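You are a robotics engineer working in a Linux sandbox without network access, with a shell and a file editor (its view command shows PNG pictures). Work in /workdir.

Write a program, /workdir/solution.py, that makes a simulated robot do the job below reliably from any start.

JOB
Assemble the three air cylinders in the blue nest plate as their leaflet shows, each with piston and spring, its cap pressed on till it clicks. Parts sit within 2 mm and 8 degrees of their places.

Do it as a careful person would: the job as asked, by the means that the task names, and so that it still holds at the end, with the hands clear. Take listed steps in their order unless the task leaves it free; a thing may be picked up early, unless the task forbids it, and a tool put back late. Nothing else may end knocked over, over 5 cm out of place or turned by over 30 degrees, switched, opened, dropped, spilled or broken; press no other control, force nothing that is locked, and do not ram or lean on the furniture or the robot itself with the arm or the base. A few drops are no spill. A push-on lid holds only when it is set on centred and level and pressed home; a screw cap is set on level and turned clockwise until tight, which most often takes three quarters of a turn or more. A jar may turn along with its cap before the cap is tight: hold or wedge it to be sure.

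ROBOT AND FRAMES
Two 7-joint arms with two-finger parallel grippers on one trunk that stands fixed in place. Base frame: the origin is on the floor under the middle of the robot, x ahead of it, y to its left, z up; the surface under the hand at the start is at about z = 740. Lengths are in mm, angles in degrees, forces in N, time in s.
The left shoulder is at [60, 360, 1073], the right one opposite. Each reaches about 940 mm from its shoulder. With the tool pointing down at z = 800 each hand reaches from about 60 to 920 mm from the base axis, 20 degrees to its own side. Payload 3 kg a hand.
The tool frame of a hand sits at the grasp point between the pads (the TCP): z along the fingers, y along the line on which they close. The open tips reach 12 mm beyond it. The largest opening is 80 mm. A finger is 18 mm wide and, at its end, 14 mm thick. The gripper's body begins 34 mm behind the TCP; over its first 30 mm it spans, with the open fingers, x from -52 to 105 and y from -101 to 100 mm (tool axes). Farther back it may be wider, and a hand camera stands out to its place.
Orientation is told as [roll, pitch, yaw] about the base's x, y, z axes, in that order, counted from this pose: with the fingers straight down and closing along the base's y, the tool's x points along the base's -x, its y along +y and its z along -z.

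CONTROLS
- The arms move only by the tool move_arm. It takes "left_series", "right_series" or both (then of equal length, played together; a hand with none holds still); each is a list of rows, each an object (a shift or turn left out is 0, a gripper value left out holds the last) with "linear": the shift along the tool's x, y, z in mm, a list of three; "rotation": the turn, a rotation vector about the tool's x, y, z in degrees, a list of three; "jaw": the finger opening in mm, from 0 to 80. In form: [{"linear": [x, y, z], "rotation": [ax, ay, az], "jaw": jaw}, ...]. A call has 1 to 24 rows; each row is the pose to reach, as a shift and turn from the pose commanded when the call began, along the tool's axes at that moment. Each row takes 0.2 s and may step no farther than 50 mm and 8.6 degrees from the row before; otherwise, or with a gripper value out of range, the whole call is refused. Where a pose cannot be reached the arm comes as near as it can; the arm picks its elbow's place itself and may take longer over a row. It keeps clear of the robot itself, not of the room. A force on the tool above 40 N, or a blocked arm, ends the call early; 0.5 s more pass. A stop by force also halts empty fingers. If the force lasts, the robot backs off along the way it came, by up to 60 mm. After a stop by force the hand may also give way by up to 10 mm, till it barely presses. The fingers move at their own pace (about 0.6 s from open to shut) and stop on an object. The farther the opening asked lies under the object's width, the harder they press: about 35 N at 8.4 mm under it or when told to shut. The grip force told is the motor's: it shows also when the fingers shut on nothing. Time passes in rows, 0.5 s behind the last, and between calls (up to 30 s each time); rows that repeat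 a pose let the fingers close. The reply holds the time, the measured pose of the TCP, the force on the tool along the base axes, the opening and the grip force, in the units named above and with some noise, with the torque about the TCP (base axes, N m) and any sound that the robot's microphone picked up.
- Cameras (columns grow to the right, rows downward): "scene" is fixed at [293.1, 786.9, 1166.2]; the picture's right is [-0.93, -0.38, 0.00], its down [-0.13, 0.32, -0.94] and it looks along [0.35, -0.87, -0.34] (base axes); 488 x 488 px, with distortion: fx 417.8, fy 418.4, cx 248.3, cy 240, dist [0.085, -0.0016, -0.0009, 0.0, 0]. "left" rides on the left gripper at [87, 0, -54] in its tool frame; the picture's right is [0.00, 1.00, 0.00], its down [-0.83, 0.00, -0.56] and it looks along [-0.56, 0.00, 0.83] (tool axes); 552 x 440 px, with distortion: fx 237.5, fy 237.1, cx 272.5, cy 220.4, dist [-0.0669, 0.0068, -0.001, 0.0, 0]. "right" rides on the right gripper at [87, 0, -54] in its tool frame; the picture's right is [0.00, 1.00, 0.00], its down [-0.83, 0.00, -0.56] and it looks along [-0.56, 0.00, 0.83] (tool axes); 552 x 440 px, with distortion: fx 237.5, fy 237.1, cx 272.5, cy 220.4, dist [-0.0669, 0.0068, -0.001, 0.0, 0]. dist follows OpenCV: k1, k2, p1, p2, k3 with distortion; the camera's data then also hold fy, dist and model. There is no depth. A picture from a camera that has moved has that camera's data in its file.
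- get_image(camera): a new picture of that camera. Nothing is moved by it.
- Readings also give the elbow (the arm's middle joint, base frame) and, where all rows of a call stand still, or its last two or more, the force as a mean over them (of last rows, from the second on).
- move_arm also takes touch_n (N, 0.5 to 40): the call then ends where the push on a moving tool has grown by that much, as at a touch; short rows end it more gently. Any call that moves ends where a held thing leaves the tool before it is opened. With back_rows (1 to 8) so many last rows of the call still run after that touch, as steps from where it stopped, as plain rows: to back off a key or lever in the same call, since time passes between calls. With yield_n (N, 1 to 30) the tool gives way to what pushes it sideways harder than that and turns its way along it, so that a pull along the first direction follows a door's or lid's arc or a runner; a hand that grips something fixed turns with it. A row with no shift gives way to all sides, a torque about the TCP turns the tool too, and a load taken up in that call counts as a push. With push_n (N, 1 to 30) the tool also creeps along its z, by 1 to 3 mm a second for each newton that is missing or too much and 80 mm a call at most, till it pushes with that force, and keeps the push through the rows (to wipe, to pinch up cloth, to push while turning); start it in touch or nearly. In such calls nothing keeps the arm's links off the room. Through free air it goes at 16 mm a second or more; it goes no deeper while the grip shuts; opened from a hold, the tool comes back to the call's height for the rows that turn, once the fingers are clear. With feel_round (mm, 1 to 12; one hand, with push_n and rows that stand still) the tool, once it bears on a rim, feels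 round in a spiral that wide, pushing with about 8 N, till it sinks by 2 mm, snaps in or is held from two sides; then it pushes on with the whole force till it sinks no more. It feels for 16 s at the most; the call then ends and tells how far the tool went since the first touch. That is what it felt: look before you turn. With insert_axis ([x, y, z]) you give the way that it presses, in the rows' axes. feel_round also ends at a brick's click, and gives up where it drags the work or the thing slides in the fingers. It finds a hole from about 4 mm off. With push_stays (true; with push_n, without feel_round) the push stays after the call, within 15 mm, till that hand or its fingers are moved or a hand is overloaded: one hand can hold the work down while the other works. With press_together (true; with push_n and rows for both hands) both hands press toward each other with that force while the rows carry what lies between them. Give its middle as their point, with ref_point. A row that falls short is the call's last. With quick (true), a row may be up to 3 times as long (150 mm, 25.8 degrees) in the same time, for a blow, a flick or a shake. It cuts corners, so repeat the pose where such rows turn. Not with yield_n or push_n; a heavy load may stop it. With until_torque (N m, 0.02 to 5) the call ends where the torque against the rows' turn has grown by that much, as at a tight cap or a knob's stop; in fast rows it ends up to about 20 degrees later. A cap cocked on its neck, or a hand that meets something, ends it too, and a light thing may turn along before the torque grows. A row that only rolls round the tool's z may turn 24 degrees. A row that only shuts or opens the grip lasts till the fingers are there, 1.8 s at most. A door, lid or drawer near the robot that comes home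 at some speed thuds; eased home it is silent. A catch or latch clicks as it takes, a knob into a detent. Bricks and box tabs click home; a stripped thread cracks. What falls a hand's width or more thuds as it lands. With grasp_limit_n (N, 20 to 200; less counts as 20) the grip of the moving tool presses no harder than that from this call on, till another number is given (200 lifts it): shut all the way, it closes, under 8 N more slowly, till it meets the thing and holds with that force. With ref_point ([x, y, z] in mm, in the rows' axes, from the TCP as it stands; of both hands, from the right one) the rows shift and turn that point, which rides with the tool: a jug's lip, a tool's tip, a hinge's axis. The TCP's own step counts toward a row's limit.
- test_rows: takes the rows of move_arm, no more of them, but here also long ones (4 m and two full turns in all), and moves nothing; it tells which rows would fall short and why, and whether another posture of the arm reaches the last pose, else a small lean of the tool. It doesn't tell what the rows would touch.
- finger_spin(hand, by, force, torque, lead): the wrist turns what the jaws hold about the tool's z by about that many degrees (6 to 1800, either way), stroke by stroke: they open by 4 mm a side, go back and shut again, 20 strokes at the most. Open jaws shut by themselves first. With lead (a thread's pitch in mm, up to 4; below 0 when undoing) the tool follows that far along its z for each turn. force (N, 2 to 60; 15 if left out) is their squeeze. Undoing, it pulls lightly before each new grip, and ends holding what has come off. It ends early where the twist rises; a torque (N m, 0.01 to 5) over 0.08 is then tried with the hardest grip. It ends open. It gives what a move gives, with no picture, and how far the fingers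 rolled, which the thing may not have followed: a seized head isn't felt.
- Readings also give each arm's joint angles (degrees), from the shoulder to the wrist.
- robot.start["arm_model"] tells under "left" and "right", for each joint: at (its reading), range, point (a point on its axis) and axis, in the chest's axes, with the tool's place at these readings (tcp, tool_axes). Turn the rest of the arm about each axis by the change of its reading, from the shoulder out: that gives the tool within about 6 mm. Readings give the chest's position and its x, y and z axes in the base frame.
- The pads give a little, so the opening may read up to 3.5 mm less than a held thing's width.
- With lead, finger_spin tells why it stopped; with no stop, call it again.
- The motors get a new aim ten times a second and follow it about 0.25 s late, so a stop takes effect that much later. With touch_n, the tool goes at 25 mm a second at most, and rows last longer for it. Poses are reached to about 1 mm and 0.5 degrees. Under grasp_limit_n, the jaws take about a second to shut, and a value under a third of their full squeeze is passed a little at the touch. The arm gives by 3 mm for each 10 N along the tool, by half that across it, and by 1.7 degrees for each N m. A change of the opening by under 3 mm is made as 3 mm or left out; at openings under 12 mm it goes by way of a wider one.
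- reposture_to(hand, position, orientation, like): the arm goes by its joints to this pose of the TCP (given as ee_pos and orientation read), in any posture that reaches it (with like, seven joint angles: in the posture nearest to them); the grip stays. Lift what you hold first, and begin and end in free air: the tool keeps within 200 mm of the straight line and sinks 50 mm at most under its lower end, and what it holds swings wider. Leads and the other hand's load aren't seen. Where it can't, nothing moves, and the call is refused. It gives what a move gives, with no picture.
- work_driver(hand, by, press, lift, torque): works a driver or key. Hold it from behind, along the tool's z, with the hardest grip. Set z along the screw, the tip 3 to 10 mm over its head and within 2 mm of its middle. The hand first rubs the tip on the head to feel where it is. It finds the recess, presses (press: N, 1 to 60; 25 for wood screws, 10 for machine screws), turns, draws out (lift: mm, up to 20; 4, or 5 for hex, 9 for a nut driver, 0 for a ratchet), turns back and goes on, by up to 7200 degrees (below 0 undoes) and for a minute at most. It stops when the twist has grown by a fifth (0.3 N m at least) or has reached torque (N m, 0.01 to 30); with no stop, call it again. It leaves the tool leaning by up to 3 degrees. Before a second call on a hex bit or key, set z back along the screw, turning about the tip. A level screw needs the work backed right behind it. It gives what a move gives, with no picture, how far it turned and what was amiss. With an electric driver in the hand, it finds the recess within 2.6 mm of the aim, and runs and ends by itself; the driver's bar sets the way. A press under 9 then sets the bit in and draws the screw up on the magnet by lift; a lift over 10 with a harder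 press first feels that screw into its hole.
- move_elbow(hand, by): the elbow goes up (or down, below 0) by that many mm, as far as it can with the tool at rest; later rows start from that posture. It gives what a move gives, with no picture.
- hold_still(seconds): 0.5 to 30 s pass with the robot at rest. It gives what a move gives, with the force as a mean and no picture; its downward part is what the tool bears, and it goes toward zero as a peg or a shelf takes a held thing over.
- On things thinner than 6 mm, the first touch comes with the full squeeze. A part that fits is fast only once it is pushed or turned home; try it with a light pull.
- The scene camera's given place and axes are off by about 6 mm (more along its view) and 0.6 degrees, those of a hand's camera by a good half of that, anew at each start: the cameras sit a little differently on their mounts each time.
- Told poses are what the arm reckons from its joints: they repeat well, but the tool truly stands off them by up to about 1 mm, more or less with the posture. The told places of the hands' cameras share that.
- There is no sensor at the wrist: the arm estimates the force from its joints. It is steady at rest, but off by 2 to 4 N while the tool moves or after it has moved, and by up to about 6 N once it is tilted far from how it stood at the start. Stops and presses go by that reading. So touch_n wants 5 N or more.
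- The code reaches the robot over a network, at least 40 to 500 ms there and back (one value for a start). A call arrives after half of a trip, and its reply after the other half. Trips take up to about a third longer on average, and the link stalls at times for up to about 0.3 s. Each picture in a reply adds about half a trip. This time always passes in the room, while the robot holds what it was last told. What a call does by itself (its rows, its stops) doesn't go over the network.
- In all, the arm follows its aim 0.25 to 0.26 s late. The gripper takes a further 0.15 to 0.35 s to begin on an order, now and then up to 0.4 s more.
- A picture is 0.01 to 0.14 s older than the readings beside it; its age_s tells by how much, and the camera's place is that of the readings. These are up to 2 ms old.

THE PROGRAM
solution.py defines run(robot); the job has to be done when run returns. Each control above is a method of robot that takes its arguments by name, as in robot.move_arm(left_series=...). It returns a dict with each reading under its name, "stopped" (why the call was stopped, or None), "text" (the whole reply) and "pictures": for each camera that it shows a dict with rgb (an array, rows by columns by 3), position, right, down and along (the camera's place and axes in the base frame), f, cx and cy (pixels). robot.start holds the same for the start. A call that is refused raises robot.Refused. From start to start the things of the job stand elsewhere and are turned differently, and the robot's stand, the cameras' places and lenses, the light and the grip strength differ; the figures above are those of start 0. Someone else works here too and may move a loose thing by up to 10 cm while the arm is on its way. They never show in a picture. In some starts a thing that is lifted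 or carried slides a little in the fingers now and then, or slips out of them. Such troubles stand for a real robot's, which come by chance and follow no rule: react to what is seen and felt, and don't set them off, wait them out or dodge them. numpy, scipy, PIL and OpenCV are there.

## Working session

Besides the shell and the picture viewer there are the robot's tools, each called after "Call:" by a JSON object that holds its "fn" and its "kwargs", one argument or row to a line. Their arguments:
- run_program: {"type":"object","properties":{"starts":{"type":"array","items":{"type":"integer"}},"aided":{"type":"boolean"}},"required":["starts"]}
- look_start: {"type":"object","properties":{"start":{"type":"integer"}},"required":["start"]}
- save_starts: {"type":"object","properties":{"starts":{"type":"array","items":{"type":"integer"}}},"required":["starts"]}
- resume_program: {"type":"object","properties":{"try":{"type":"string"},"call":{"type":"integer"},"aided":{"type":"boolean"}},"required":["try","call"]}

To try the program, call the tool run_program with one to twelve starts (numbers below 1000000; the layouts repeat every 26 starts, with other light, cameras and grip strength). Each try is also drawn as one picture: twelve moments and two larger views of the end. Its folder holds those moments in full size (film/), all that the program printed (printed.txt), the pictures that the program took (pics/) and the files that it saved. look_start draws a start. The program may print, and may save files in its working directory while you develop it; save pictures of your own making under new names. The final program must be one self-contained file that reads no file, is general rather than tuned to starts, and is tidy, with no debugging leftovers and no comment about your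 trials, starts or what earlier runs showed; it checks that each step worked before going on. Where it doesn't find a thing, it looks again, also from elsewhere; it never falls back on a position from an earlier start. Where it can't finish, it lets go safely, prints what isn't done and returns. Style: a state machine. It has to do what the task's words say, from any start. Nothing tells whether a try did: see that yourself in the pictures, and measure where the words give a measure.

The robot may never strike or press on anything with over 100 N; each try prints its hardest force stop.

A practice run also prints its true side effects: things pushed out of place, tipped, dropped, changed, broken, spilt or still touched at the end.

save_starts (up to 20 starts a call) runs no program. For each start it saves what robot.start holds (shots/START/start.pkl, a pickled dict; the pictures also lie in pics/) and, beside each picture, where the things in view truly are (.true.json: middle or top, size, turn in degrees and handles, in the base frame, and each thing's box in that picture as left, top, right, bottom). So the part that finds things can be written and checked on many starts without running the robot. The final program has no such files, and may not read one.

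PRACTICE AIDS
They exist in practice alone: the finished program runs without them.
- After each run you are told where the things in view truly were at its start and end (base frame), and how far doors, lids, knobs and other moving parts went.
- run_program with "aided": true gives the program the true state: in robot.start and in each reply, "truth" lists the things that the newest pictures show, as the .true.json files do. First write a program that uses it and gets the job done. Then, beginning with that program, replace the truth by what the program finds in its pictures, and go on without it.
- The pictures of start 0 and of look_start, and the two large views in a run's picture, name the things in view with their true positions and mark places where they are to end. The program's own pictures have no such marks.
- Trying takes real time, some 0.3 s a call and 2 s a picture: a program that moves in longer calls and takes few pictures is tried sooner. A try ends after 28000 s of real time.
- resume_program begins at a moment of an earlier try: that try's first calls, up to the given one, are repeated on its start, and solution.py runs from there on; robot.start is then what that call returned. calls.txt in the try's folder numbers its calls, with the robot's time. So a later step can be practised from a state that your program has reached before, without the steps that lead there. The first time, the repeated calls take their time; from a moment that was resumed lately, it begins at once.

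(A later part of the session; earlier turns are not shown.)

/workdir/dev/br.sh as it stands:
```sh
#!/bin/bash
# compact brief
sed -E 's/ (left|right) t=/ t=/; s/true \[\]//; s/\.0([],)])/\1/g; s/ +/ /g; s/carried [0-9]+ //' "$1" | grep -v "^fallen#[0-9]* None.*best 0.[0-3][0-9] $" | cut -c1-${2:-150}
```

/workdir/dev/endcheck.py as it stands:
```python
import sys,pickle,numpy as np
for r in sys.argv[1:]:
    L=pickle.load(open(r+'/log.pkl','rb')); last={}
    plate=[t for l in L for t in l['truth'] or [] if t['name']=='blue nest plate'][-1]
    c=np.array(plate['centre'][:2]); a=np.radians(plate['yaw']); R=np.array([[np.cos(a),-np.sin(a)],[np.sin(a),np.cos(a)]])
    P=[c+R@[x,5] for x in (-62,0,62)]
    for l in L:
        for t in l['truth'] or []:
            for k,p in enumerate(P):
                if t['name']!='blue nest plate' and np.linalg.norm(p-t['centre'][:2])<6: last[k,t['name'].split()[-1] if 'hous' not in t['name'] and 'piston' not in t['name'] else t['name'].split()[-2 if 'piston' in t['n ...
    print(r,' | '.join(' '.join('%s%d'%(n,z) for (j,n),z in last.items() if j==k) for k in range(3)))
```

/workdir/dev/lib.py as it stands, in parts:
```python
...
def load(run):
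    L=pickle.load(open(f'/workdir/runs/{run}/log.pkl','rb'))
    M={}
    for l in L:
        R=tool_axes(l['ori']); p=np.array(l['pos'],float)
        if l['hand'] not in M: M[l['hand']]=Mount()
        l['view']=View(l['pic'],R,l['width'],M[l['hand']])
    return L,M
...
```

Call:
{"fn": "run_program", "kwargs": {
  "starts": [62,63,64,66,67,68,69,70,71,72,73,74],
  "aided": true
}}

```text
start 62: the program ran to its end; ended at 695 s after 399 calls; force stops 0; side effects: none; picture: runs/027_start62/film.png
truly, at the start (base frame, mm): blue nest plate middle [564.0, 110.0, 749.0], turned -79.0 degrees; red cylinder housing middle [691.0, 33.0, 752.0], turned 24.0 degrees; white piston middle [469.0, 83.0, 759.0], turned 43.0 degrees; return spring middle [631.0, 276.0, 746.0], turned 4.0 degrees; silver cylinder housing middle [598.0, 396.0, 752.0], turned -143.0 degrees; white piston middle [711.0, -76.0, 759.0], turned -28.0 degrees; return spring middle [441.0, -145.0, 746.0], turned -156.0 degrees; black cylinder housing middle [750.0, 153.0, 752.0], turned 23.0 degrees; small brass piston middle [612.0, -101.0, 759.0], turned 104.0 degrees; return spring middle [638.0, -13.0, 746.0], turned 89.0 degrees; blue end cap middle [413.0, 168.0, 746.0], turned -113.0 degrees; blue end cap middle [529.0, 271.0, 746.0], turned -46.0 degrees; blue end cap middle [401.0, -38.0, 746.0], turned 74.0 degrees; solenoid coil middle [592.0, 455.0, 754.0], turned -85.0 degrees; pressure gauge middle [713.0, 455.0, 764.0], turned -90.0 degrees; yellow coil cap middle [648.0, 455.0, 747.0], turned 90.0 degrees
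truly, at the end (base frame, mm): blue nest plate middle [564.0, 110.0, 749.0], turned -79.0 degrees; red cylinder housing middle [557.0, 173.0, 762.0], turned 30.0 degrees; silver cylinder housing middle [569.0, 111.0, 762.0], turned 147.0 degrees; white piston middle [569.0, 111.0, 772.0], turned -16.0 degrees; black cylinder housing middle [580.0, 50.0, 762.0], turned 10.0 degrees; small brass piston middle [580.0, 50.0, 772.0], turned 113.0 degrees; blue end cap middle [557.0, 173.0, 777.0], turned -115.0 degrees; blue end cap middle [569.0, 111.0, 777.0], turned -61.0 degrees; blue end cap middle [580.0, 50.0, 777.0], turned 93.0 degrees; solenoid coil middle [592.0, 455.0, 754.0], turned -85.0 degrees; yellow coil cap middle [648.0, 455.0, 747.0], turned 90.0 degrees; air cylinder leaflet middle [904.0, 49.0, 873.0], turned -88.0 degrees; pressure gauge middle [713.0, 455.0, 764.0], turned -90.0 degrees; brass thumb nut middle [528.0, 515.0, 747.0], turned 90.0 degrees; solenoid coil middle [592.0, 514.0, 754.0], turned -102.0 degrees; yellow coil cap middle [648.0, 515.0, 747.0], turned 90.0 degrees
                                                       
                                                                                                                                                                                                                                                                                                                                                                                                                
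                                                                                                                                                                                                                                                                                                                                                                                                                
                                                                                                                                                                                                                                                                                                                                                                                                                
                                                                                                                                                                                                                                                                                                                                                                                                                
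                                                                                                                                                                                                                                                                                                                                                                                                                
                                                                                                                                                                                                                                                                                                                                                                                                                
[12] report left t=694   done 12 None

start 63: the simulator could not run this start; take another

start 64: the program ran to its end; ended at 717 s after 409 calls; force stops 0; side effects: none; picture: runs/027_start64/film.png
truly, at the start (base frame, mm): blue nest plate middle [547.0, 74.0, 749.0], turned 89.0 degrees; red cylinder housing middle [441.0, 236.0, 752.0], turned -74.0 degrees; white piston middle [663.0, 27.0, 759.0], turned 123.0 degrees; return spring middle [433.0, 114.0, 746.0], turned 126.0 degrees; silver cylinder housing middle [618.0, 423.0, 752.0], turned 85.0 degrees; white piston middle [633.0, 182.0, 759.0], turned -162.0 degrees; return spring middle [518.0, 224.0, 746.0], turned 100.0 degrees; black cylinder housing middle [619.0, 252.0, 752.0], turned 57.0 degrees; small brass piston middle [451.0, 54.0, 759.0], turned -102.0 degrees; return spring middle [588.0, -53.0, 746.0], turned -169.0 degrees; blue end cap middle [519.0, 291.0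, 746.0], turned 148.0 degrees; blue end cap middle [653.0, -46.0, 746.0], turned 93.0 degrees; blue end cap middle [505.0, -150.0, 746.0], turned -42.0 degrees; solenoid coil middle [592.0, 506.0, 754.0], turned -85.0 degrees; pressure gauge middle [713.0, 505.0, 764.0], turned -90.0 degrees; yellow coil cap middle [648.0, 505.0, 747.0], turned 90.0 degrees
truly, at the end (base frame, mm): blue nest plate middle [547.0, 74.0, 749.0], turned 89.0 degrees; red cylinder housing middle [540.0, 12.0, 762.0], turned -92.0 degrees; white piston middle [541.0, 74.0, 772.0], turned 122.0 degrees; silver cylinder housing middle [541.0, 74.0, 762.0], turned 35.0 degrees; white piston middle [540.0, 12.0, 772.0], turned -179.0 degrees; return spring middle [542.0, 74.0, 765.0], turned 84.0 degrees; black cylinder housing middle [543.0, 136.0, 762.0], turned 23.0 degrees; small brass piston middle [543.0, 136.0, 772.0], turned -89.0 degrees; blue end cap middle [540.0, 12.0, 777.0], turned 111.0 degrees; blue end cap middle [543.0, 136.0, 777.0], turned 111.0 degrees; blue end cap middle [541.0, 74.0, 777.0], turned -5.0 degrees; brass thumb nut middle [528.0, 565.0, 747.0], turned 90.0 degrees; brass thumb nut middle [528.0, 625.0, 747.0], turned 90.0 degrees; solenoid coil middle [592.0, 564.0, 754.0], turned -102.0 degrees; solenoid coil middle [592.0, 506.0, 754.0], turned -85.0 degrees; solenoid coil middle [592.0, 626.0, 754.0], turned -82.0 degrees
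                                                      
                                                                                                                                                                                                                                                                                                                                                                                                                
                                                                                                                                                                                                                                                                                                                                                                                                                
                                                                                                                                                                                                                                                                                                                                                                                                                
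                                                                                                                                                                                                                                                                                                                                                                                                                
                                                                                                                                                                                                                                                                                                                                                                                                                
                                                                                                                                                                                                                                                                                                                                                                                                                
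[12] report right t=717   done 12 None

start 66: the simulator could not run this start; take another

start 67: the program ran to its end; ended at 819 s after 481 calls; force stops 0; side effects: none; picture: runs/027_start67/film.png
truly, at the start (base frame, mm): blue nest plate middle [692.0, 178.0, 749.0], turned -92.0 degrees; red cylinder housing middle [778.0, 354.0, 752.0], turned -72.0 degrees; white piston middle [839.0, -1.0, 759.0], turned -19.0 degrees; return spring middle [739.0, -44.0, 746.0], turned -76.0 degrees; silver cylinder housing middle [709.0, 322.0, 752.0], turned -54.0 degrees; white piston middle [527.0, -62.0, 759.0], turned -63.0 degrees; return spring middle [760.0, 76.0, 746.0], turned -130.0 degrees; black cylinder housing middle [513.0, 167.0, 752.0], turned 21.0 degrees; small brass piston middle [777.0, -145.0, 759.0], turned -30.0 degrees; return spring middle [588.0, 179.0, 746.0], turned 36.0 degrees; blue end cap middle [625.0, 377.0, 746.0], turned 168.0 degrees; blue end cap middle [595.0, 284.0, 746.0], turned -86.0 degrees; blue end cap middle [559.0, 26.0, 746.0], turned -72.0 degrees; solenoid coil middle [692.0, 505.0, 754.0], turned -85.0 degrees; yellow coil cap middle [748.0, 505.0, 747.0], turned 90.0 degrees; pressure gauge middle [813.0, 505.0, 764.0], turned -90.0 degrees
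truly, at the end (base frame, mm): blue nest plate middle [692.0, 177.0, 749.0], turned -92.0 degrees; white piston middle [697.0, 178.0, 772.0], turned -7.0 degrees; silver cylinder housing middle [697.0, 178.0, 762.0], turned -58.0 degrees; black cylinder housing middle [694.0, 116.0, 762.0], turned -7.0 degrees; small brass piston middle [694.0, 116.0, 772.0], turned -10.0 degrees; blue end cap middle [697.0, 178.0, 777.0], turned 170.0 degrees; blue end cap middle [694.0, 116.0, 777.0], turned -61.0 degrees; air cylinder leaflet middle [991.0, 164.0, 873.0], turned -96.0 degrees
                                                       
                                                                                                                                                                                                                                                                                                                                                                                                                
                                                                                                                                                                                                                                                                                                                                                                                                                
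                                                                                                                                                                                                                                                                                                                                                                                                                
                                                                                                                                                                                                                                                                                                                                                                                                                
                                                                                                                                                                                                                                                                                                                                                                                                                
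                                                                                                                                                                                                                                                                                                                                                                                                                
[12] report left t=819   done 12 None

start 68: the program ran to its end; ended at 1057 s after 660 calls; force stops 0; side effects: none; picture: runs/027_start68/film.png
truly, at the start (base frame, mm): blue nest plate middle [437.0, 161.0, 749.0], turned -139.0 degrees; red cylinder housing middle [484.0, 474.0, 752.0], turned 1.0 degrees; white piston middle [722.0, 193.0, 759.0], turned 19.0 degrees; return spring middle [565.0, 349.0, 746.0], turned -149.0 degrees; silver cylinder housing middle [589.0, 284.0, 752.0], turned 89.0 degrees; white piston middle [656.0, 124.0, 759.0], turned -65.0 degrees; return spring middle [577.0, -55.0, 746.0], turned -128.0 degrees; black cylinder housing middle [595.0, 98.0, 752.0], turned 126.0 degrees; small brass piston middle [644.0, 287.0, 759.0], turned 60.0 degrees; return spring middle [722.0, 116.0, 746.0], turned 86.0 degrees; blue end cap middle [741.0, 480.0, 746.0], turned -111.0 degrees; blue end cap middle [422.0, 316.0, 746.0], turned -109.0 degrees; blue end cap middle [626.0, 390.0, 746.0], turned 103.0 degrees; solenoid coil middle [592.0, 555.0, 754.0], turned -85.0 degrees; brass thumb nut middle [528.0, 615.0, 747.0], turned 90.0 degrees; yellow coil cap middle [648.0, 555.0, 747.0], turned 90.0 degrees
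truly, at the end (base frame, mm): blue nest plate middle [437.0, 161.0, 749.0], turned -139.0 degrees; red cylinder housing middle [488.0, 198.0, 762.0], turned 78.0 degrees; white piston middle [440.0, 158.0, 772.0], turned 6.0 degrees; silver cylinder housing middle [440.0, 157.0, 762.0], turned 33.0 degrees; white piston middle [488.0, 198.0, 772.0], turned -66.0 degrees; black cylinder housing middle [394.0, 117.0, 762.0], turned 146.0 degrees; small brass piston middle [394.0, 116.0, 772.0], turned 34.0 degrees; blue end cap middle [394.0, 117.0, 777.0], turned -141.0 degrees; blue end cap middle [488.0, 198.0, 777.0], turned -114.0 degrees; blue end cap middle [440.0, 157.0, 777.0], turned 99.0 degrees
                                                      
                                                                                                                                                                                                                                                                                                                                                                                                                
                                                                                                                                                                                                                                                                                                                                                                                                                
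                                                                                                                                                                                                                                                                                                                                                                                                                
                                                                                                                                                                                                                                                                                                                                                                                                                
                                                                                                                                                                                                                                                                                                                                                                                                                
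                                                                                                                                                                                                                                                                                                                                                                                                                
[12] report left t=1057   done 12 None

start 69: the simulator could not run this start; take another

start 70: the program ran to its end; ended at 912 s after 552 calls; force stops 0; side effects: none; picture: runs/027_start70/film.png
truly, at the start (base frame, mm): blue nest plate middle [415.0, -31.0, 749.0], turned 28.0 degrees; red cylinder housing middle [684.0, -14.0, 752.0], turned -123.0 degrees; white piston middle [434.0, 105.0, 759.0], turned 148.0 degrees; return spring middle [698.0, -196.0, 746.0], turned 178.0 degrees; silver cylinder housing middle [601.0, 19.0, 752.0], turned -137.0 degrees; white piston middle [639.0, -216.0, 759.0], turned -44.0 degrees; return spring middle [588.0, 103.0, 746.0], turned -116.0 degrees; black cylinder housing middle [564.0, 270.0, 752.0], turned 162.0 degrees; small brass piston middle [582.0, -65.0, 759.0], turned -29.0 degrees; return spring middle [728.0, 42.0, 746.0], turned -59.0 degrees; blue end cap middle [549.0, 197.0, 746.0], turned 14.0 degrees; blue end cap middle [520.0, 99.0, 746.0], turned -134.0 degrees; blue end cap middle [522.0, -271.0, 746.0], turned 126.0 degrees; solenoid coil middle [592.0, 406.0, 754.0], turned -85.0 degrees; pressure gauge middle [713.0, 405.0, 764.0], turned -90.0 degrees; yellow coil cap middle [648.0, 405.0, 747.0], turned 90.0 degrees
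truly, at the end (base frame, mm): blue nest plate middle [415.0, -31.0, 749.0], turned 28.0 degrees; red cylinder housing middle [358.0, -56.0, 762.0], turned -148.0 degrees; white piston middle [358.0, -56.0, 772.0], turned 128.0 degrees; silver cylinder housing middle [412.0, -27.0, 762.0], turned -145.0 degrees; white piston middle [412.0, -27.0, 772.0], turned -15.0 degrees; black cylinder housing middle [467.0, 3.0, 762.0], turned 88.0 degrees; small brass piston middle [467.0, 3.0, 772.0], turned -17.0 degrees; return spring middle [467.0, 3.0, 765.0], turned -126.0 degrees; blue end cap middle [358.0, -56.0, 777.0], turned 18.0 degrees; blue end cap middle [412.0, -27.0, 777.0], turned -162.0 degrees; blue end cap middle [467.0, 3.0, 777.0], turned 177.0 degrees; brass thumb nut middle [528.0, 525.0, 747.0], turned 90.0 degrees; brass thumb nut middle [528.0, 465.0, 747.0], turned 90.0 degrees; solenoid coil middle [592.0, 526.0, 754.0], turned -82.0 degrees; solenoid coil middle [592.0, 464.0, 754.0], turned -102.0 degrees; solenoid coil middle [592.0, 406.0, 754.0], turned -85.0 degrees
                                                      
                                                                                                                                                                                                                                                                                                                                                                                                                
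                                                                                                                                                                                                                                                                                                                                                                                                                
                                                                                                                                                                                                                                                                                                                                                                                                                
                                                                                                                                                                                                                                                                                                                                                                                                                
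                                                                                                                                                                                                                                                                                                                                                                                                                
                                                                                                                                                                                                                                                                                                                                                                                                                
[12] report right t=912   done 12 None

start 71: the program ran to its end; ended at 662 s after 413 calls; force stops 0; side effects: none; picture: runs/027_start71/film.png
truly, at the start (base frame, mm): blue nest plate middle [637.0, -48.0, 749.0], turned -118.0 degrees; red cylinder housing middle [482.0, 170.0, 752.0], turned 78.0 degrees; white piston middle [604.0, 103.0, 759.0], turned -156.0 degrees; return spring middle [782.0, -136.0, 746.0], turned -104.0 degrees; silver cylinder housing middle [470.0, 297.0, 752.0], turned -86.0 degrees; white piston middle [468.0, -213.0, 759.0], turned -134.0 degrees; return spring middle [374.0, -139.0, 746.0], turned 35.0 degrees; black cylinder housing middle [663.0, 114.0, 752.0], turned -40.0 degrees; small brass piston middle [753.0, -65.0, 759.0], turned 115.0 degrees; return spring middle [524.0, 8.0, 746.0], turned -143.0 degrees; blue end cap middle [552.0, 239.0, 746.0], turned -67.0 degrees; blue end cap middle [764.0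, -7.0, 746.0], turned -74.0 degrees; blue end cap middle [618.0, 200.0, 746.0], turned 88.0 degrees; pressure gauge middle [713.0, 405.0, 764.0], turned -90.0 degrees; solenoid coil middle [592.0, 405.0, 754.0], turned -85.0 degrees; yellow coil cap middle [648.0, 405.0, 747.0], turned 90.0 degrees
truly, at the end (base frame, mm): blue nest plate middle [637.0, -48.0, 749.0], turned -118.0 degrees; red cylinder housing middle [671.0, 4.0, 762.0], turned 73.0 degrees; white piston middle [640.0, -51.0, 772.0], turned -169.0 degrees; return spring middle [611.0, -104.0, 765.0], turned -95.0 degrees; silver cylinder housing middle [640.0, -51.0, 762.0], turned -152.0 degrees; white piston middle [671.0, 4.0, 772.0], turned -112.0 degrees; black cylinder housing middle [611.0, -105.0, 762.0], turned -87.0 degrees; small brass piston middle [611.0, -105.0, 772.0], turned 117.0 degrees; blue end cap middle [671.0, 4.0, 777.0], turned -122.0 degrees; blue end cap middle [611.0, -105.0, 777.0], turned -56.0 degrees; blue end cap middle [640.0, -51.0, 777.0], turned 29.0 degrees; brass thumb nut middle [528.0, 525.0, 747.0], turned 90.0 degrees; brass thumb nut middle [528.0, 465.0, 747.0], turned 90.0 degrees; solenoid coil middle [592.0, 526.0, 754.0], turned -82.0 degrees; air cylinder leaflet middle [908.0, 24.0, 873.0], turned -88.0 degrees; solenoid coil middle [592.0, 464.0, 754.0], turned -102.0 degrees
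                                                      
                                                                                                                                                                                                                                                                                                                                                                                                                
                                                                                                                                                                                                                                                                                                                                                                                                                
                                                                                                                                                                                                                                                                                                                                                                                                                
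                                                                                                                                                                                                                                                                                                                                                                                                                
                                                                                                                                                                                                                                                                                                                                                                                                                
                                                                                                                                                                                                                                                                                                                                                                                                                
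[12] report right t=662   done 12 None

start 72: the simulator could not run this start; take another

start 73: the program ran to its end; ended at 742 s after 449 calls; force stops 0; side effects: none; picture: runs/027_start73/film.png
truly, at the start (base frame, mm): blue nest plate middle [591.0, 9.0, 749.0], turned -83.0 degrees; red cylinder housing middle [806.0, 63.0, 752.0], turned 65.0 degrees; white piston middle [772.0, -311.0, 759.0], turned 3.0 degrees; return spring middle [592.0, 137.0, 746.0], turned 97.0 degrees; silver cylinder housing middle [771.0, 260.0, 752.0], turned 47.0 degrees; white piston middle [461.0, 5.0, 759.0], turned -83.0 degrees; return spring middle [690.0, 164.0, 746.0], turned -27.0 degrees; black cylinder housing middle [516.0, 329.0, 752.0], turned -101.0 degrees; small brass piston middle [743.0, -30.0, 759.0], turned -103.0 degrees; return spring middle [692.0, -2.0, 746.0], turned 135.0 degrees; blue end cap middle [712.0, 46.0, 746.0], turned 96.0 degrees; blue end cap middle [574.0, -207.0, 746.0], turned -158.0 degrees; blue end cap middle [803.0, -58.0, 746.0], turned -172.0 degrees; solenoid coil middle [642.0, 406.0, 754.0], turned -85.0 degrees; brass thumb nut middle [578.0, 465.0, 747.0], turned 90.0 degrees; solenoid coil middle [642.0, 464.0, 754.0], turned -102.0 degrees
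truly, at the end (base frame, mm): blue nest plate middle [591.0, 9.0, 749.0], turned -83.0 degrees; red cylinder housing middle [589.0, 72.0, 762.0], turned 60.0 degrees; white piston middle [595.0, 10.0, 772.0], turned 34.0 degrees; silver cylinder housing middle [595.0, 10.0, 762.0], turned 22.0 degrees; white piston middle [589.0, 72.0, 772.0], turned -70.0 degrees; return spring middle [595.0, 9.0, 765.0], turned -44.0 degrees; black cylinder housing middle [603.0, -52.0, 762.0], turned -144.0 degrees; small brass piston middle [603.0, -52.0, 772.0], turned -101.0 degrees; return spring middle [603.0, -51.0, 765.0], turned 80.0 degrees; blue end cap middle [595.0, 10.0, 777.0], turned 119.0 degrees; blue end cap middle [589.0, 72.0, 777.0], turned -124.0 degrees; blue end cap middle [603.0, -52.0, 777.0], turned -145.0 degrees; brass thumb nut middle [578.0, 525.0, 747.0], turned 90.0 degrees; brass thumb nut middle [578.0, 465.0, 747.0], turned 90.0 degrees; solenoid coil middle [642.0, 526.0, 754.0], turned -82.0 degrees; solenoid coil middle [642.0, 464.0, 754.0], turned -102.0 degrees
                                                      
                                                                                                                                                                                                                                                                                                                                                                                                                
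                                                                                                                                                                                                                                                                                                                                                                                                                
                                                                                                                                                                                                                                                                                                                                                                                                                
                                                                                                                                                                                                                                                                                                                                                                                                                
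                                                                                                                                                                                                                                                                                                                                                                                                                
                                                                                                                                                                                                                                                                                                                                                                                                                
[12] report right t=742   done 12 None

start 74: the program ran to its end; ended at 1811 s after 1261 calls; force stops 4, the hardest at 40 N; side effects: none; picture: runs/027_start74/film.png
truly, at the start (base frame, mm): blue nest plate middle [589.0, 26.0, 749.0], turned 88.0 degrees; red cylinder housing middle [696.0, 261.0, 752.0], turned 112.0 degrees; white piston middle [432.0, 4.0, 759.0], turned -42.0 degrees; return spring middle [626.0, -241.0, 746.0], turned 24.0 degrees; silver cylinder housing middle [680.0, 96.0, 752.0], turned -35.0 degrees; white piston middle [412.0, -272.0, 759.0], turned 32.0 degrees; return spring middle [515.0, -122.0, 746.0], turned 34.0 degrees; black cylinder housing middle [551.0, 174.0, 752.0], turned -12.0 degrees; small brass piston middle [479.0, 77.0, 759.0], turned 10.0 degrees; return spring middle [566.0, -175.0, 746.0], turned -145.0 degrees; blue end cap middle [490.0, -46.0, 746.0], turned 150.0 degrees; blue end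 cap middle [663.0, 185.0, 746.0], turned 62.0 degrees; blue end cap middle [696.0, -153.0, 746.0], turned 101.0 degrees; pressure gauge middle [713.0, 355.0, 764.0], turned -90.0 degrees; solenoid coil middle [592.0, 356.0, 754.0], turned -85.0 degrees; yellow coil cap middle [648.0, 355.0, 747.0], turned 90.0 degrees
truly, at the end (base frame, mm): blue nest plate middle [589.0, 26.0, 749.0], turned 88.0 degrees; red cylinder housing middle [581.0, -36.0, 762.0], turned 84.0 degrees; white piston middle [584.0, 26.0, 772.0], turned -50.0 degrees; return spring middle [588.0, 89.0, 765.0], turned 65.0 degrees; silver cylinder housing middle [584.0, 26.0, 762.0], turned -55.0 degrees; white piston middle [581.0, -36.0, 772.0], turned 50.0 degrees; return spring middle [584.0, 26.0, 765.0], turned 12.0 degrees; black cylinder housing middle [587.0, 88.0, 762.0], turned -38.0 degrees; small brass piston middle [587.0, 88.0, 772.0], turned 0.0 degrees; return spring middle [582.0, -37.0, 765.0], turned -127.0 degrees; blue end cap middle [490.0, -46.0, 746.0], turned 150.0 degrees; blue end cap middle [663.0, 185.0, 746.0], turned 62.0 degrees; blue end cap middle [696.0, -153.0, 746.0], turned 101.0 degrees; brass thumb nut middle [528.0, 475.0, 747.0], turned 90.0 degrees; brass thumb nut middle [528.0, 415.0, 747.0], turned 90.0 degrees; solenoid coil middle [592.0, 476.0, 754.0], turned -82.0 degrees
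                                  
                                                                                                                                                                                                                                                                                                                                                                                                                
                                                                                                                                                                                                                                                                                                                                                                                                                
                                                                                                                                                                                                                                                                                                                                                                                                                
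                                                                                                                                                                                                                                                                                                                                                                                                                
                                                                                                                                                                                                                                                                                                                                                                                                                
                                                                                                                                                                                                                                                                                                                                                                                                                
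[9] report right t=1811   done 9 a part could not be found
```

```bash
cd /workdir; for s in 62 64 67 68 70 71 73; do echo "-- $s"; dev/br.sh runs/027_start$s/brief.txt | cut -c1-170; done; echo; echo "-- 74"; dev/br.sh runs/027_start74/brief.txt | cut -c1-200 | head -70; python3 dev/endcheck.py runs/027_start{62,64,67,68,70,71,73}
```

```text
-- 62

carried 5281
-- 64

carried 5799
-- 67
[4] set_down t=341
[7] set_down t=517
[11] search t=748
carried 5836
-- 68
!! Slipped carry red [519.6 365.7 824.1] (this 174) stopped in row 5 (left hand): the held thing left the tool; the commanded pose is now the measured
[0] search t=174
fallen#51 red [523.5 470.5 752.5] tilt 180 bear 55 score 0.77 true [([524, 471, 752], 180, -13)]
fallen#55 red [523.4 470. 752.5] tilt 180 bear -74 score 0.74 true [([524, 471, 752], 180, -13)]
[0] grasp t=227 yaw 13 lean 25
[0] set_down t=250
[0] search t=266
fallen#66 red [355. 234. 759.9] tilt 90 bear -151 score 0.72 true [([355, 234, 760], 90, -61)]
fallen#70 red [355.2 234. 760. ] tilt 90 bear -152 score 0.75 true [([355, 234, 760], 90, -61)]
[0] grasp t=318 yaw 28 lean 30
[0] set_down t=341
[0] search t=370
fallen#81 red [411.9 3.3 760. ] tilt 90 bear 148 score 0.72 true [([411, 3, 760], 90, -123)]
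fallen#85 red [411.4 3. 760. ] tilt 90 bear 145 score 0.70 true [([411, 3, 760], 90, -123)]
[0] grasp t=422 yaw -35 lean 30
[0] set_down t=444
[1] search t=499
!! Slipped carry cap [607.7 317.6 818.5] (this 136) stopped in row 4 (left hand): the held thing left the tool; the commanded pose is now the measured
[10] search t=909
SLID#147 cap
[11] set_down t=1000
carried 6629
-- 70
SLID#47 silver
[1] set_down t=210
[2] search t=272
!! Slipped carry black [562.6 109. 824. ] (this 208) stopped in row 7 (left hand): the held thing left the tool; the commanded pose is now the measure
[2] search t=309
fallen#68 black [563.9 127.5 760. ] tilt 90 bear -128 score 0.62 true [([564, 127, 760], 90, 143)]
fallen#72 black [564.1 127.5 760. ] tilt 90 bear -126 score 0.62 true [([564, 127, 760], 90, 143)]
[2] grasp t=360 yaw 54 lean 25
[2] set_down t=379
!! Slipped carry spring [616.8 43.3 816.5] (this 172) stopped in row 5 (right hand): the held thing left the tool; the commanded pose is now the measu
[8] search t=662
!! Slipped carry cap [ 531.7 -209.6 816.9] (this 121) stopped in row 3 (right hand): the held thing left the tool; the commanded pose is now the measu
[11] search t=847
carried 6220
-- 71
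[8] set_down t=463
carried 5626
-- 73

carried 4897

-- 74
[6] search t=702
[6] search t=733
!! Slipped grasp spring [ 518.5 -119.8 774.7] (this 19) stopped in row 2 (right hand): the held thing left the tool; the commanded pose is now the mea
[6] search t=769
!! Slipped grasp spring [ 518.9 -119.4 757.4] (this 1) stopped in row 2 (right hand): the force on the tool passed its limit at 40 N (the readings are
[6] search t=801
[6] search t=833
[6] search t=867
!! Slipped grasp spring [ 519.7 -116.1 757.4] (this 1) stopped in row 2 (right hand): the force on the tool passed its limit at 40 N (the readings are
[6] search t=902
!! Slipped grasp spring [ 519.2 -117.5 756.7] (this 1) stopped in row 2 (right hand): the force on the tool passed its limit at 40 N (the readings are
[6] search t=938
!! Slipped carry spring [ 591.9 -110.4 816.4] (this 133) stopped in row 4 (right hand): the held thing left the tool; the commanded pose is now the me
[6] search t=972
!! Slipped grasp spring [ 566.2 -174.8 775.8] (this 19) stopped in row 2 (right hand): the held thing left the tool; the commanded pose is now the mea
[6] search t=1005
[7] search t=1069
[7] search t=1101
[7] search t=1133
!! Slipped grasp spring [ 580. -135.7 774. ] (this 18) stopped in row 2 (right hand): the held thing left the tool; the commanded pose is now the meas
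[7] search t=1168
[7] search t=1198
!! Slipped grasp spring [ 588.4 -138.9 757.6] (this 1) stopped in row 2 (right hand): the force on the tool passed its limit at 40 N (the readings are
[7] search t=1232
[7] search t=1262
!! Slipped grasp spring [ 625.8 -241.6 777.3] (this 21) stopped in row 2 (right hand): the held thing left the tool; the commanded pose is now the mea
[8] search t=1332
[8] search t=1360
[8] search t=1394
[8] search t=1426
[9] search t=1496
[9] search t=1528
[9] search t=1559
[9] search t=1590
[9] search t=1621
[9] search t=1652
[9] search t=1684
[9] search t=1715
[9] search t=1746
[9] search t=1777
[9] search t=1808
carried 4022
runs/027_start62 red762 white772 spring765 cap777 | silver762 white772 spring765 cap777 | black762 brass772 spring765 cap777
runs/027_start64 red762 white772 spring765 cap777 | silver762 white772 spring765 cap777 | black762 brass772 spring765 cap777
runs/027_start67 red762 white772 spring765 cap777 | silver762 white772 spring765 cap777 | black762 brass772 spring765 cap777
runs/027_start68 red762 white772 spring765 cap777 | silver762 white772 spring765 cap777 | black762 brass772 spring765 cap777
runs/027_start70 red762 white772 spring765 cap777 | silver762 white772 spring765 cap777 | black762 brass772 spring765 cap777
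runs/027_start71 red762 white772 spring765 cap777 | silver762 white772 spring765 cap777 | black762 brass772 spring765 cap777
runs/027_start73 red762 white772 spring765 cap777 | silver762 white772 spring765 cap777 | black762 brass772 spring765 cap777
```

```bash
cd /workdir && grep -n "" runs/027_start74/printed.txt | sed -n '1,400p' | grep -v "^[0-9]*: *$" | awk -F: '{print}' | cut -c1-210 | sed -n '1,12p;95,200p'
```

```text
1:[0] survey left t=0  
2:[0] take_bearings right t=41  
3:    cal [ -6.5 -10.6  10.9   2.    0.7   1.7   6. ] [ 517.1 -173.3  758. ] -91.7 [0. 0. 0. 0. 0. 0. 0. 0.]
4:    cal [ -2.2   0.5 -11.8   1.6   0.9  -2.   -8.2] [ 506.3 -172.2  758. ] -88.1 [20. 19. 21. 19. 15. 21. 19. 21.]
5:    cal [-5.9 -9.9  6.7  2.   0.6  1.6  2.1] [ 516.6 -173.1  758. ] -91.8 [0. 0. 0. 0. 0. 0. 0. 0.]
6:    cal [ -6.5 -10.   12.5   1.9   0.5   1.6   7.2] [ 517.1 -173.4  758. ] -91.7 [0. 0. 0. 0. 0. 0. 0. 0.]
7:    cal [ -2.   -0.5 -10.5   1.3   1.2  -2.3  -5.6] [ 506.8 -172.2  758. ] -87.7 [0. 0. 0. 0. 0. 0. 0. 0.]
8:    cal [ -6.5 -10.3   6.8   2.    0.6   1.8   2.3] [ 516.8 -173.2  758. ] -91.9 [0. 0. 0. 0. 0. 0. 0. 0.]
9:[0] survey right t=152  
10:[0] take_bearings right t=204  
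11:    cal [  3.5 -22.9  -0.8   1.8   0.9  -1.3  -0.7] [895.9 264.9 758. ] 22.5 [ 3. 18.  0. 21. 21. 19. 22. 28.]
12:    cal [  5.    0.4 -15.9  -0.6  -0.6   0.7   0.5] [812.2 291.8 758. ] -0.7 [33. 40.  0. 37. 40. 38. 26. 35.]
95:[4] grasp right t=612 yaw 44 lean 0 
96:    locate#164 ['white'] [432.5   2.5 740. ] d [ 0.2 -0.1] score 0.88 slant 43
97:[4] carry right t=625  
98:    plate#165 [ 0.2 -0.3 -0.1] 0.00 support 0.90
99:    locate#165 ['housing'] [585.   25.1 750. ] d [-0.2 -0.4] score 0.91 slant 16
100:[4] insert right t=628 yaw 36 lean 0 
101:      call [  0.6   0.8 779.1] F [0.1, 1.0, -0.1] w 6.6 6  
102:      call [ -0.2  -0.1 775.5] F [1.5, 1.1, -0.7] w 6.6 6  
103:      call [ -0.1  -0.1 775.5] F [1.5, 1.3, -0.7] w 6.6 6  
104:      call [  0.1  -0.3 771.7] F [1.9, 0.3, -0.2] w 6.6 6  
105:      call [ -0.1   0.2 752.8] F [0.6, 0.4, -0.8] w 6.6 6  
106:[4] check right t=643  
107:    plate#166 [-0.4  0.2  0.1] -0.01 support 0.88
108:    locate#166 ['housing'] [584.2  25.3 750. ] d [-0.7 -0.4] score 0.93 slant 18
109:[5] choose right t=645  
110:[5] inspect_part right t=645  brass [478.5  76.5]
111:    locate#167 ['brass'] [479.3  76.3 740. ] d [ 0.8 -0.2] score 0.83 slant 18
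112:[5] grasp right t=647 yaw 46 lean 0 
113:    locate#168 ['brass'] [478.2  75.8 740. ] d [-1.1 -0.4] score 0.76 slant 43
114:[5] carry right t=660  
115:    plate#169 [-0.3 -0.1 -0.2] 0.02 support 0.92
116:    locate#169 ['housing'] [587.8  87.  750. ] d [ 0.1 -0.3] score 0.88 slant 16
117:[5] insert right t=665 yaw 40 lean 0 
118:      call [ -0.2   0.6 778.8] F [0.8, 0.4, -0.1] w 6.6 6  
119:      call [  0.1  -0.2 776.2] F [1.5, 0.1, 0.3] w 6.6 6  
120:      call [  0.1  -0.3 773.8] F [0.5, 0.9, 0.0] w 6.6 6  
121:      call [  0.2  -0.3 773.9] F [0.5, 0.9, 0.0] w 6.6 6  
122:      call [  0.    0.1 753.1] F [0.1, 0.9, 5.1] w 6.6 6  
123:[5] check right t=681  
124:    plate#170 [-0.   0.2  0.3] -0.00 support 0.88
125:    locate#170 ['housing'] [587.6  87.1 750. ] d [-0.  -0.4] score 0.87 slant 18
126:    plate#171 [-0.1 -0.   0.4] -0.01 support 0.99
127:    locate#171 ['housing'] [587.7  86.9 750. ] d [ 0.1 -0.4] score 0.88 slant 17
128:[6] choose right t=686  
129:[6] inspect_part right t=686  spring [ 514.5 -122.5]
130:    locate#172 ['spring'] [ 515.1 -122.6  740. ] d [ 0.6 -0.1] score 0.93 slant 18
131:[6] grasp right t=689 yaw 28 lean 0 
132:Spring of the red cylinder: looking for the part.
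133:[6] search right t=702  
134:    plate#177 [-0.1  0.   0.2] -0.10 support 0.80
135:    plate#177 [-0.4  0.1  0.3] -0.03 support 0.99
136:    plate#177 [-0.3 -0.9  0.5] -0.04 support 0.85
137:    plate#177 [-0.4  0.   0.8] -0.04 support 0.96
138:    plate#177 [-0.3 -0.   0.2] 0.36 support 0.80
139:    plate#177 [-0.4  0.1  0.1] 0.44 support 0.99
140:    plate#177 [-0.4 -0.9  0.3] 0.42 support 0.85
141:    plate#177 [-0.4 -0.   0.6] 0.42 support 0.96
142:    parts cap(490,-47)0.93 spring(565,-175)0.82 spring(517,-125)0.82 spring(625,-242)0.71 cap(695,-154)0.96 cap(662,184)0.96 spring(543,565)0.31 spring(640,565)0.31 lost {}
143:[6] seek_fallen right t=715  
144:[6] choose right t=715  
145:[6] inspect_part right t=715  spring [ 517.1 -125.1]
146:    locate#178 ['spring'] [ 517.3 -124.8  740. ] d [0.3 0.4] score 0.94 slant 18
147:[6] grasp right t=720 yaw 27 lean 0 
148:Spring of the red cylinder: looking for the part.
149:[6] search right t=733  
150:    plate#183 [-0.  -0.1  0.3] -0.04 support 0.79
151:    plate#183 [0.4 0.3 0.1] -0.01 support 0.99
152:    plate#183 [-0.2 -1.3  0.3] -0.02 support 0.82
153:    plate#183 [0.3 0.  0.7] -0.01 support 0.98
154:    plate#183 [-0.  -0.1  0.4] 0.41 support 0.79
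155:    plate#183 [0.4 0.3 0.2] 0.43 support 0.99
156:    plate#183 [-0.2 -1.3  0.4] 0.43 support 0.81
157:    plate#183 [0.3 0.  0.8] 0.43 support 0.98
158:    parts cap(490,-47)0.92 spring(518,-119)0.84 spring(565,-175)0.83 spring(625,-242)0.75 cap(695,-154)0.96 cap(662,184)0.96 spring(543,565)0.31 spring(640,565)0.31 lost {}
159:[6] seek_fallen right t=748  
160:[6] choose right t=748  
161:[6] inspect_part right t=748  spring [ 518.8 -119.8]
162:    locate#184 ['spring'] [ 519. -120.  740.] d [ 0.2 -0.2] score 0.93 slant 18
163:[6] grasp right t=753 yaw 28 lean 0 
164:    locate#185 ['spring'] [ 519.1 -119.9  740. ] d [0.  0.1] score 0.27 slant 50
165:      call [ 518.3 -119.5  758.7] F [-0.6, -0.1, 1.0] w 0.0  stopped in row 2 (right hand): the held thing left the tool; the commanded pose is now the measured one 
166:  !! Slipped grasp spring [ 518.5 -119.8  774.7] carried 2523 (this 19) stopped in row 2 (right hand): the held thing left the tool; the commanded pose is now the measured one
167:[6] let_go_of_nothing right t=766  
168:Spring of the red cylinder: it has slipped out of the fingers.
169:Spring of the red cylinder: looking for the part.
170:[6] search right t=769  
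171:    plate#190 [-0.2 -0.7  0.1] 0.03 support 0.83
172:    plate#190 [-0.  -0.1 -0.1] 0.01 support 0.99
173:    plate#190 [-1.  -1.5  0.4] 0.05 support 0.82
174:    plate#190 [-0.5 -0.3  0.4] 0.01 support 0.98
175:    plate#190 [-0.1 -0.6  0.2] 0.44 support 0.84
176:    plate#190 [-0.  -0.1  0.1] 0.44 support 0.99
177:    plate#190 [-0.9 -1.5  0.5] 0.47 support 0.82
178:    plate#190 [-0.5 -0.3  0.5] 0.43 support 0.98
179:    parts cap(489,-47)0.92 spring(518,-119)0.85 spring(565,-175)0.79 spring(625,-242)0.69 cap(695,-154)0.96 cap(662,184)0.96 spring(543,565)0.31 spring(640,565)0.31 lost {}
180:[6] seek_fallen right t=779  
181:[6] choose right t=779  
182:[6] inspect_part right t=779  spring [ 518.3 -119. ]
183:    locate#191 ['spring'] [ 519.3 -119.5  740. ] d [ 0.9 -0.5] score 0.89 slant 18
184:[6] grasp right t=785 yaw 28 lean 0 
185:    locate#192 ['spring'] [ 521.1 -116.2  740. ] d [1.8 3.3] score 0.29 slant 50
186:      call [ 518.7 -119.1  741. ] F [1.3, 0.9, -0.1] w 0.0  stopped in row 2 (right hand): the force on the tool passed its limit at 40 N (the readings are from after the stop); the commanded pose is now th
187:  !! Slipped grasp spring [ 518.9 -119.4  757.4] carried 2524 (this 1) stopped in row 2 (right hand): the force on the tool passed its limit at 40 N (the readings are from after the
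188:[6] let_go_of_nothing right t=798  
189:Spring of the red cylinder: it has slipped out of the fingers.
190:Spring of the red cylinder: looking for the part.
191:[6] search right t=801  
192:    plate#197 [-0.3 -0.4  0.3] -0.03 support 0.81
193:    plate#197 [-0.1  0.1 -0.1] -0.00 support 0.99
194:    plate#197 [-0.7 -1.5  0.4] -0.01 support 0.82
195:    plate#197 [-0.2 -0.2  0.6] -0.00 support 0.98
196:    plate#197 [-0.3 -0.4  0.4] 0.42 support 0.81
197:    plate#197 [-0.1  0.1  0. ] 0.44 support 0.99
198:    plate#197 [-0.7 -1.5  0.5] 0.43 support 0.82
199:    plate#197 [-0.2 -0.1  0.7] 0.44 support 0.98
200:    parts cap(489,-48)0.92 spring(519,-118)0.85 spring(565,-175)0.83 spring(625,-242)0.75 cap(695,-154)0.96 cap(662,184)0.96 spring(543,565)0.31 spring(640,565)0.31 lost {}
```

```bash
cd /workdir && sed -n 1,60p runs/027_start74/printed.txt | cut -c1-230; python3 - <<'E'
import pickle,cv2,numpy as np
np.set_printoptions(precision=1,suppress=True,linewidth=200)
L=pickle.load(open('runs/027_start74/log.pkl','rb'))
for i in (164,168,172,185,192): print(i,L[i]['tag'],L[i]['hand'],L[i]['pos'],L[i]['ori'],L[i]['width'],L[i]['mount'],L[i]['bias'])
im=[L[i]['pic']['rgb'][...,2::-1] for i in (172,185,192,3,4,13)]
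cv2.imwrite('/tmp/s.png',np.vstack([np.hstack(im[:3]),np.hstack(im[3:])]))
E
```

```text
[0] survey left t=0  
[0] take_bearings right t=41  
    cal [ -6.5 -10.6  10.9   2.    0.7   1.7   6. ] [ 517.1 -173.3  758. ] -91.7 [0. 0. 0. 0. 0. 0. 0. 0.]
    cal [ -2.2   0.5 -11.8   1.6   0.9  -2.   -8.2] [ 506.3 -172.2  758. ] -88.1 [20. 19. 21. 19. 15. 21. 19. 21.]
    cal [-5.9 -9.9  6.7  2.   0.6  1.6  2.1] [ 516.6 -173.1  758. ] -91.8 [0. 0. 0. 0. 0. 0. 0. 0.]
    cal [ -6.5 -10.   12.5   1.9   0.5   1.6   7.2] [ 517.1 -173.4  758. ] -91.7 [0. 0. 0. 0. 0. 0. 0. 0.]
    cal [ -2.   -0.5 -10.5   1.3   1.2  -2.3  -5.6] [ 506.8 -172.2  758. ] -87.7 [0. 0. 0. 0. 0. 0. 0. 0.]
    cal [ -6.5 -10.3   6.8   2.    0.6   1.8   2.3] [ 516.8 -173.2  758. ] -91.9 [0. 0. 0. 0. 0. 0. 0. 0.]
[0] survey right t=152  
[0] take_bearings right t=204  
    cal [  3.5 -22.9  -0.8   1.8   0.9  -1.3  -0.7] [895.9 264.9 758. ] 22.5 [ 3. 18.  0. 21. 21. 19. 22. 28.]
    cal [  5.    0.4 -15.9  -0.6  -0.6   0.7   0.5] [812.2 291.8 758. ] -0.7 [33. 40.  0. 37. 40. 38. 26. 35.]
    cal [ -1.8 -21.8  -2.    2.3   1.   -1.3  -0.3] [898.2 269.3 758. ] 23.6 [ 8. 17.  0. 33. 28. 20. 21. 24.]
    cal [  2.4   2.8 -15.2  -1.4  -0.8   0.4   0.3] [817.8 300.4 758. ] -0.2 [26. 42.  0. 31. 35. 32. 22. 36.]
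    cal [ -1.1 -19.2  -0.3   2.4   1.   -1.6  -0.8] [890.5 268.1 758. ] 23.0 [ 2. 17.  0. 23. 22. 21. 17. 30.]
    cal [  5.8   0.5 -16.1  -0.6  -0.6   0.6   1. ] [812.3 292.4 758. ] -0.6 [33. 39.  0. 37. 37. 40. 24. 35.]
    cal [ 3.8 -6.9  8.1  1.1  1.1 -2.  -1.5] [887.  282.3 758. ] 23.9 [15. 18.  0. 34. 26. 20. 20. 30.]
    cal [  6.7   1.9 -15.8  -0.7  -0.7   0.5   1. ] [811.  293.1 758. ] -0.5 [32. 40.  0. 39. 38. 39. 24. 35.]
[0] survey right t=320  
[0] take_bearings right t=364  
    cal [ 10.1   0.4 -13.    0.2   0.1  -0.2   0.6] [589.8  25.2 758. ] 87.4 [98. 98. 97. 98. 97. 98. 98. 98.]
    cal [ 1.  -4.2 -4.6 -0.1 -0.2  0.3  0.5] [589.2  25.8 758. ] 87.6 [98. 98. 99. 99. 98. 98. 98. 99.]
    parts cap(695,-154)0.96 cap(662,184)0.96 cap(490,-46)0.91 red(696,260)0.93 silver(680,95)0.92 black(550,174)0.89 white(431,3)0.89 white(411,-272)0.85 brass(478,76)0.74 spring(566,-175)0.74 spring(514,-122)0.67 spring(626,-243)
[0] choose left t=440  
[0] inspect_part left t=440  red [696.  260.6]
    locate#147 ['housing'] [696.1 260.8 740. ] d [0.1 0.2] score 0.95 slant 14
[0] grasp left t=466 yaw -9 lean 0 
    locate#148 ['housing'] [695.8 260.7 740. ] d [-0.2 -0.1] score 0.95 slant 47
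[0] carry left t=479  
    plate#149 [0.1 0.2 0.2] 0.00 support 0.99
    locate#149 ['pocket'] [581.8 -35.8 750. ] d [ 0.  -0.1] score 0.99 slant 16
[0] insert left t=485 yaw -37 lean 0 
      call [ -0.2   0.1 765.2] F [0.1, -0.6, 0.3] w 39.4 6  
      call [ -0.   -0.1 763.7] F [-0.2, -1.3, 0.7] w 39.4 6  
      call [ -0.1  -0.1 761.2] F [0.0, 0.2, 2.3] w 39.4 6  
      call [  0.2   0.1 760.1] F [0.1, -0.2, 3.3] w 39.4 6  
      call [ -0.5  -0.1 750. ] F [1.8, 0.0, 5.2] w 39.4 6  
[0] check left t=498  
    plate#150 [ 0.1  0.1 -0.2] -0.02 support 0.83
    locate#150 ['housing'] [581.3 -35.9 750. ] d [-0.5 -0.2] score 0.96 slant 16
[1] choose left t=500  
[1] inspect_part left t=500  silver [680.3  95.8]
    locate#151 ['housing'] [679.9  95.7 740. ] d [-0.4 -0.1] score 0.97 slant 14
[1] grasp left t=502 yaw -23 lean 0 
    locate#152 ['housing'] [679.6  95.5 740. ] d [-0.2 -0.2] score 0.93 slant 47
[1] carry left t=515  
    plate#153 [-0.1 -0.   0.2] -0.02 support 0.96
    locate#153 ['pocket'] [584.4  26.1 750. ] d [ 0.1 -0. ] score 0.98 slant 16
[1] insert left t=520 yaw -42 lean 0 
      call [ -0.7   0.1 765.3] F [-0.2, 0.3, -2.5] w 38.7 6  
      call [ -0.3   0.3 763.7] F [-0.3, 0.8, -2.1] w 38.7 6  
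      call [  0.3  -0.3 761. ] F [-1.0, -0.1, -1.6] w 38.7 6  
      call [  0.3  -0.2 759.9] F [-1.2, 0.4, -0.9] w 38.7 6  
      call [  0.4   0.  750.5] F [0.7, -0.6, 2.5] w 38.7 6  
[1] check left t=533  
    plate#154 [-0.2 -0.1 -0.2] 0.00 support 0.83
    locate#154 ['housing'] [584.3  25.9 750. ] d [ 0.2 -0.1] score 0.89 slant 16
[2] choose left t=535  
[2] inspect_part left t=535  black [550.3 174.8]
    locate#155 ['housing'] [550.7 174.2 740. ] d [ 0.4 -0.6] score 0.90 slant 14
164 4 grasp right [428.8  -0.  782.6] [ 0.2  0.1 44.2] 6.6 [ 10.1   0.4 -13.    0.2   0.1  -0.2   0.6] [ 3.7  2.7 -6.1]
168 5 grasp right [475.7  73.2 783.2] [ 0.  -0.1 46. ] 6.3 [ 10.1   0.4 -13.    0.2   0.1  -0.2   0.6] [ 3.3  3.  -6.3]
172 6 inspect_part right [ 558.2 -103.3  821.7] [ 0.2  0.1 27.5] 19.6 [ 10.1   0.4 -13.    0.2   0.1  -0.2   0.6] [ 4.3  1.8 -6.6]
185 6 grasp right [ 514.7 -121.8  762.8] [ 0.1 -0.1 27.3] 10.9 [ 10.1   0.4 -13.    0.2   0.1  -0.2   0.6] [ 4.5  1.7 -6.8]
192 6 grasp right [ 515.  -121.2  762.7] [ 0.1 -0.2 27.3] 10.9 [ 10.1   0.4 -13.    0.2   0.1  -0.2   0.6] [ 4.2  1.8 -6.3]
```

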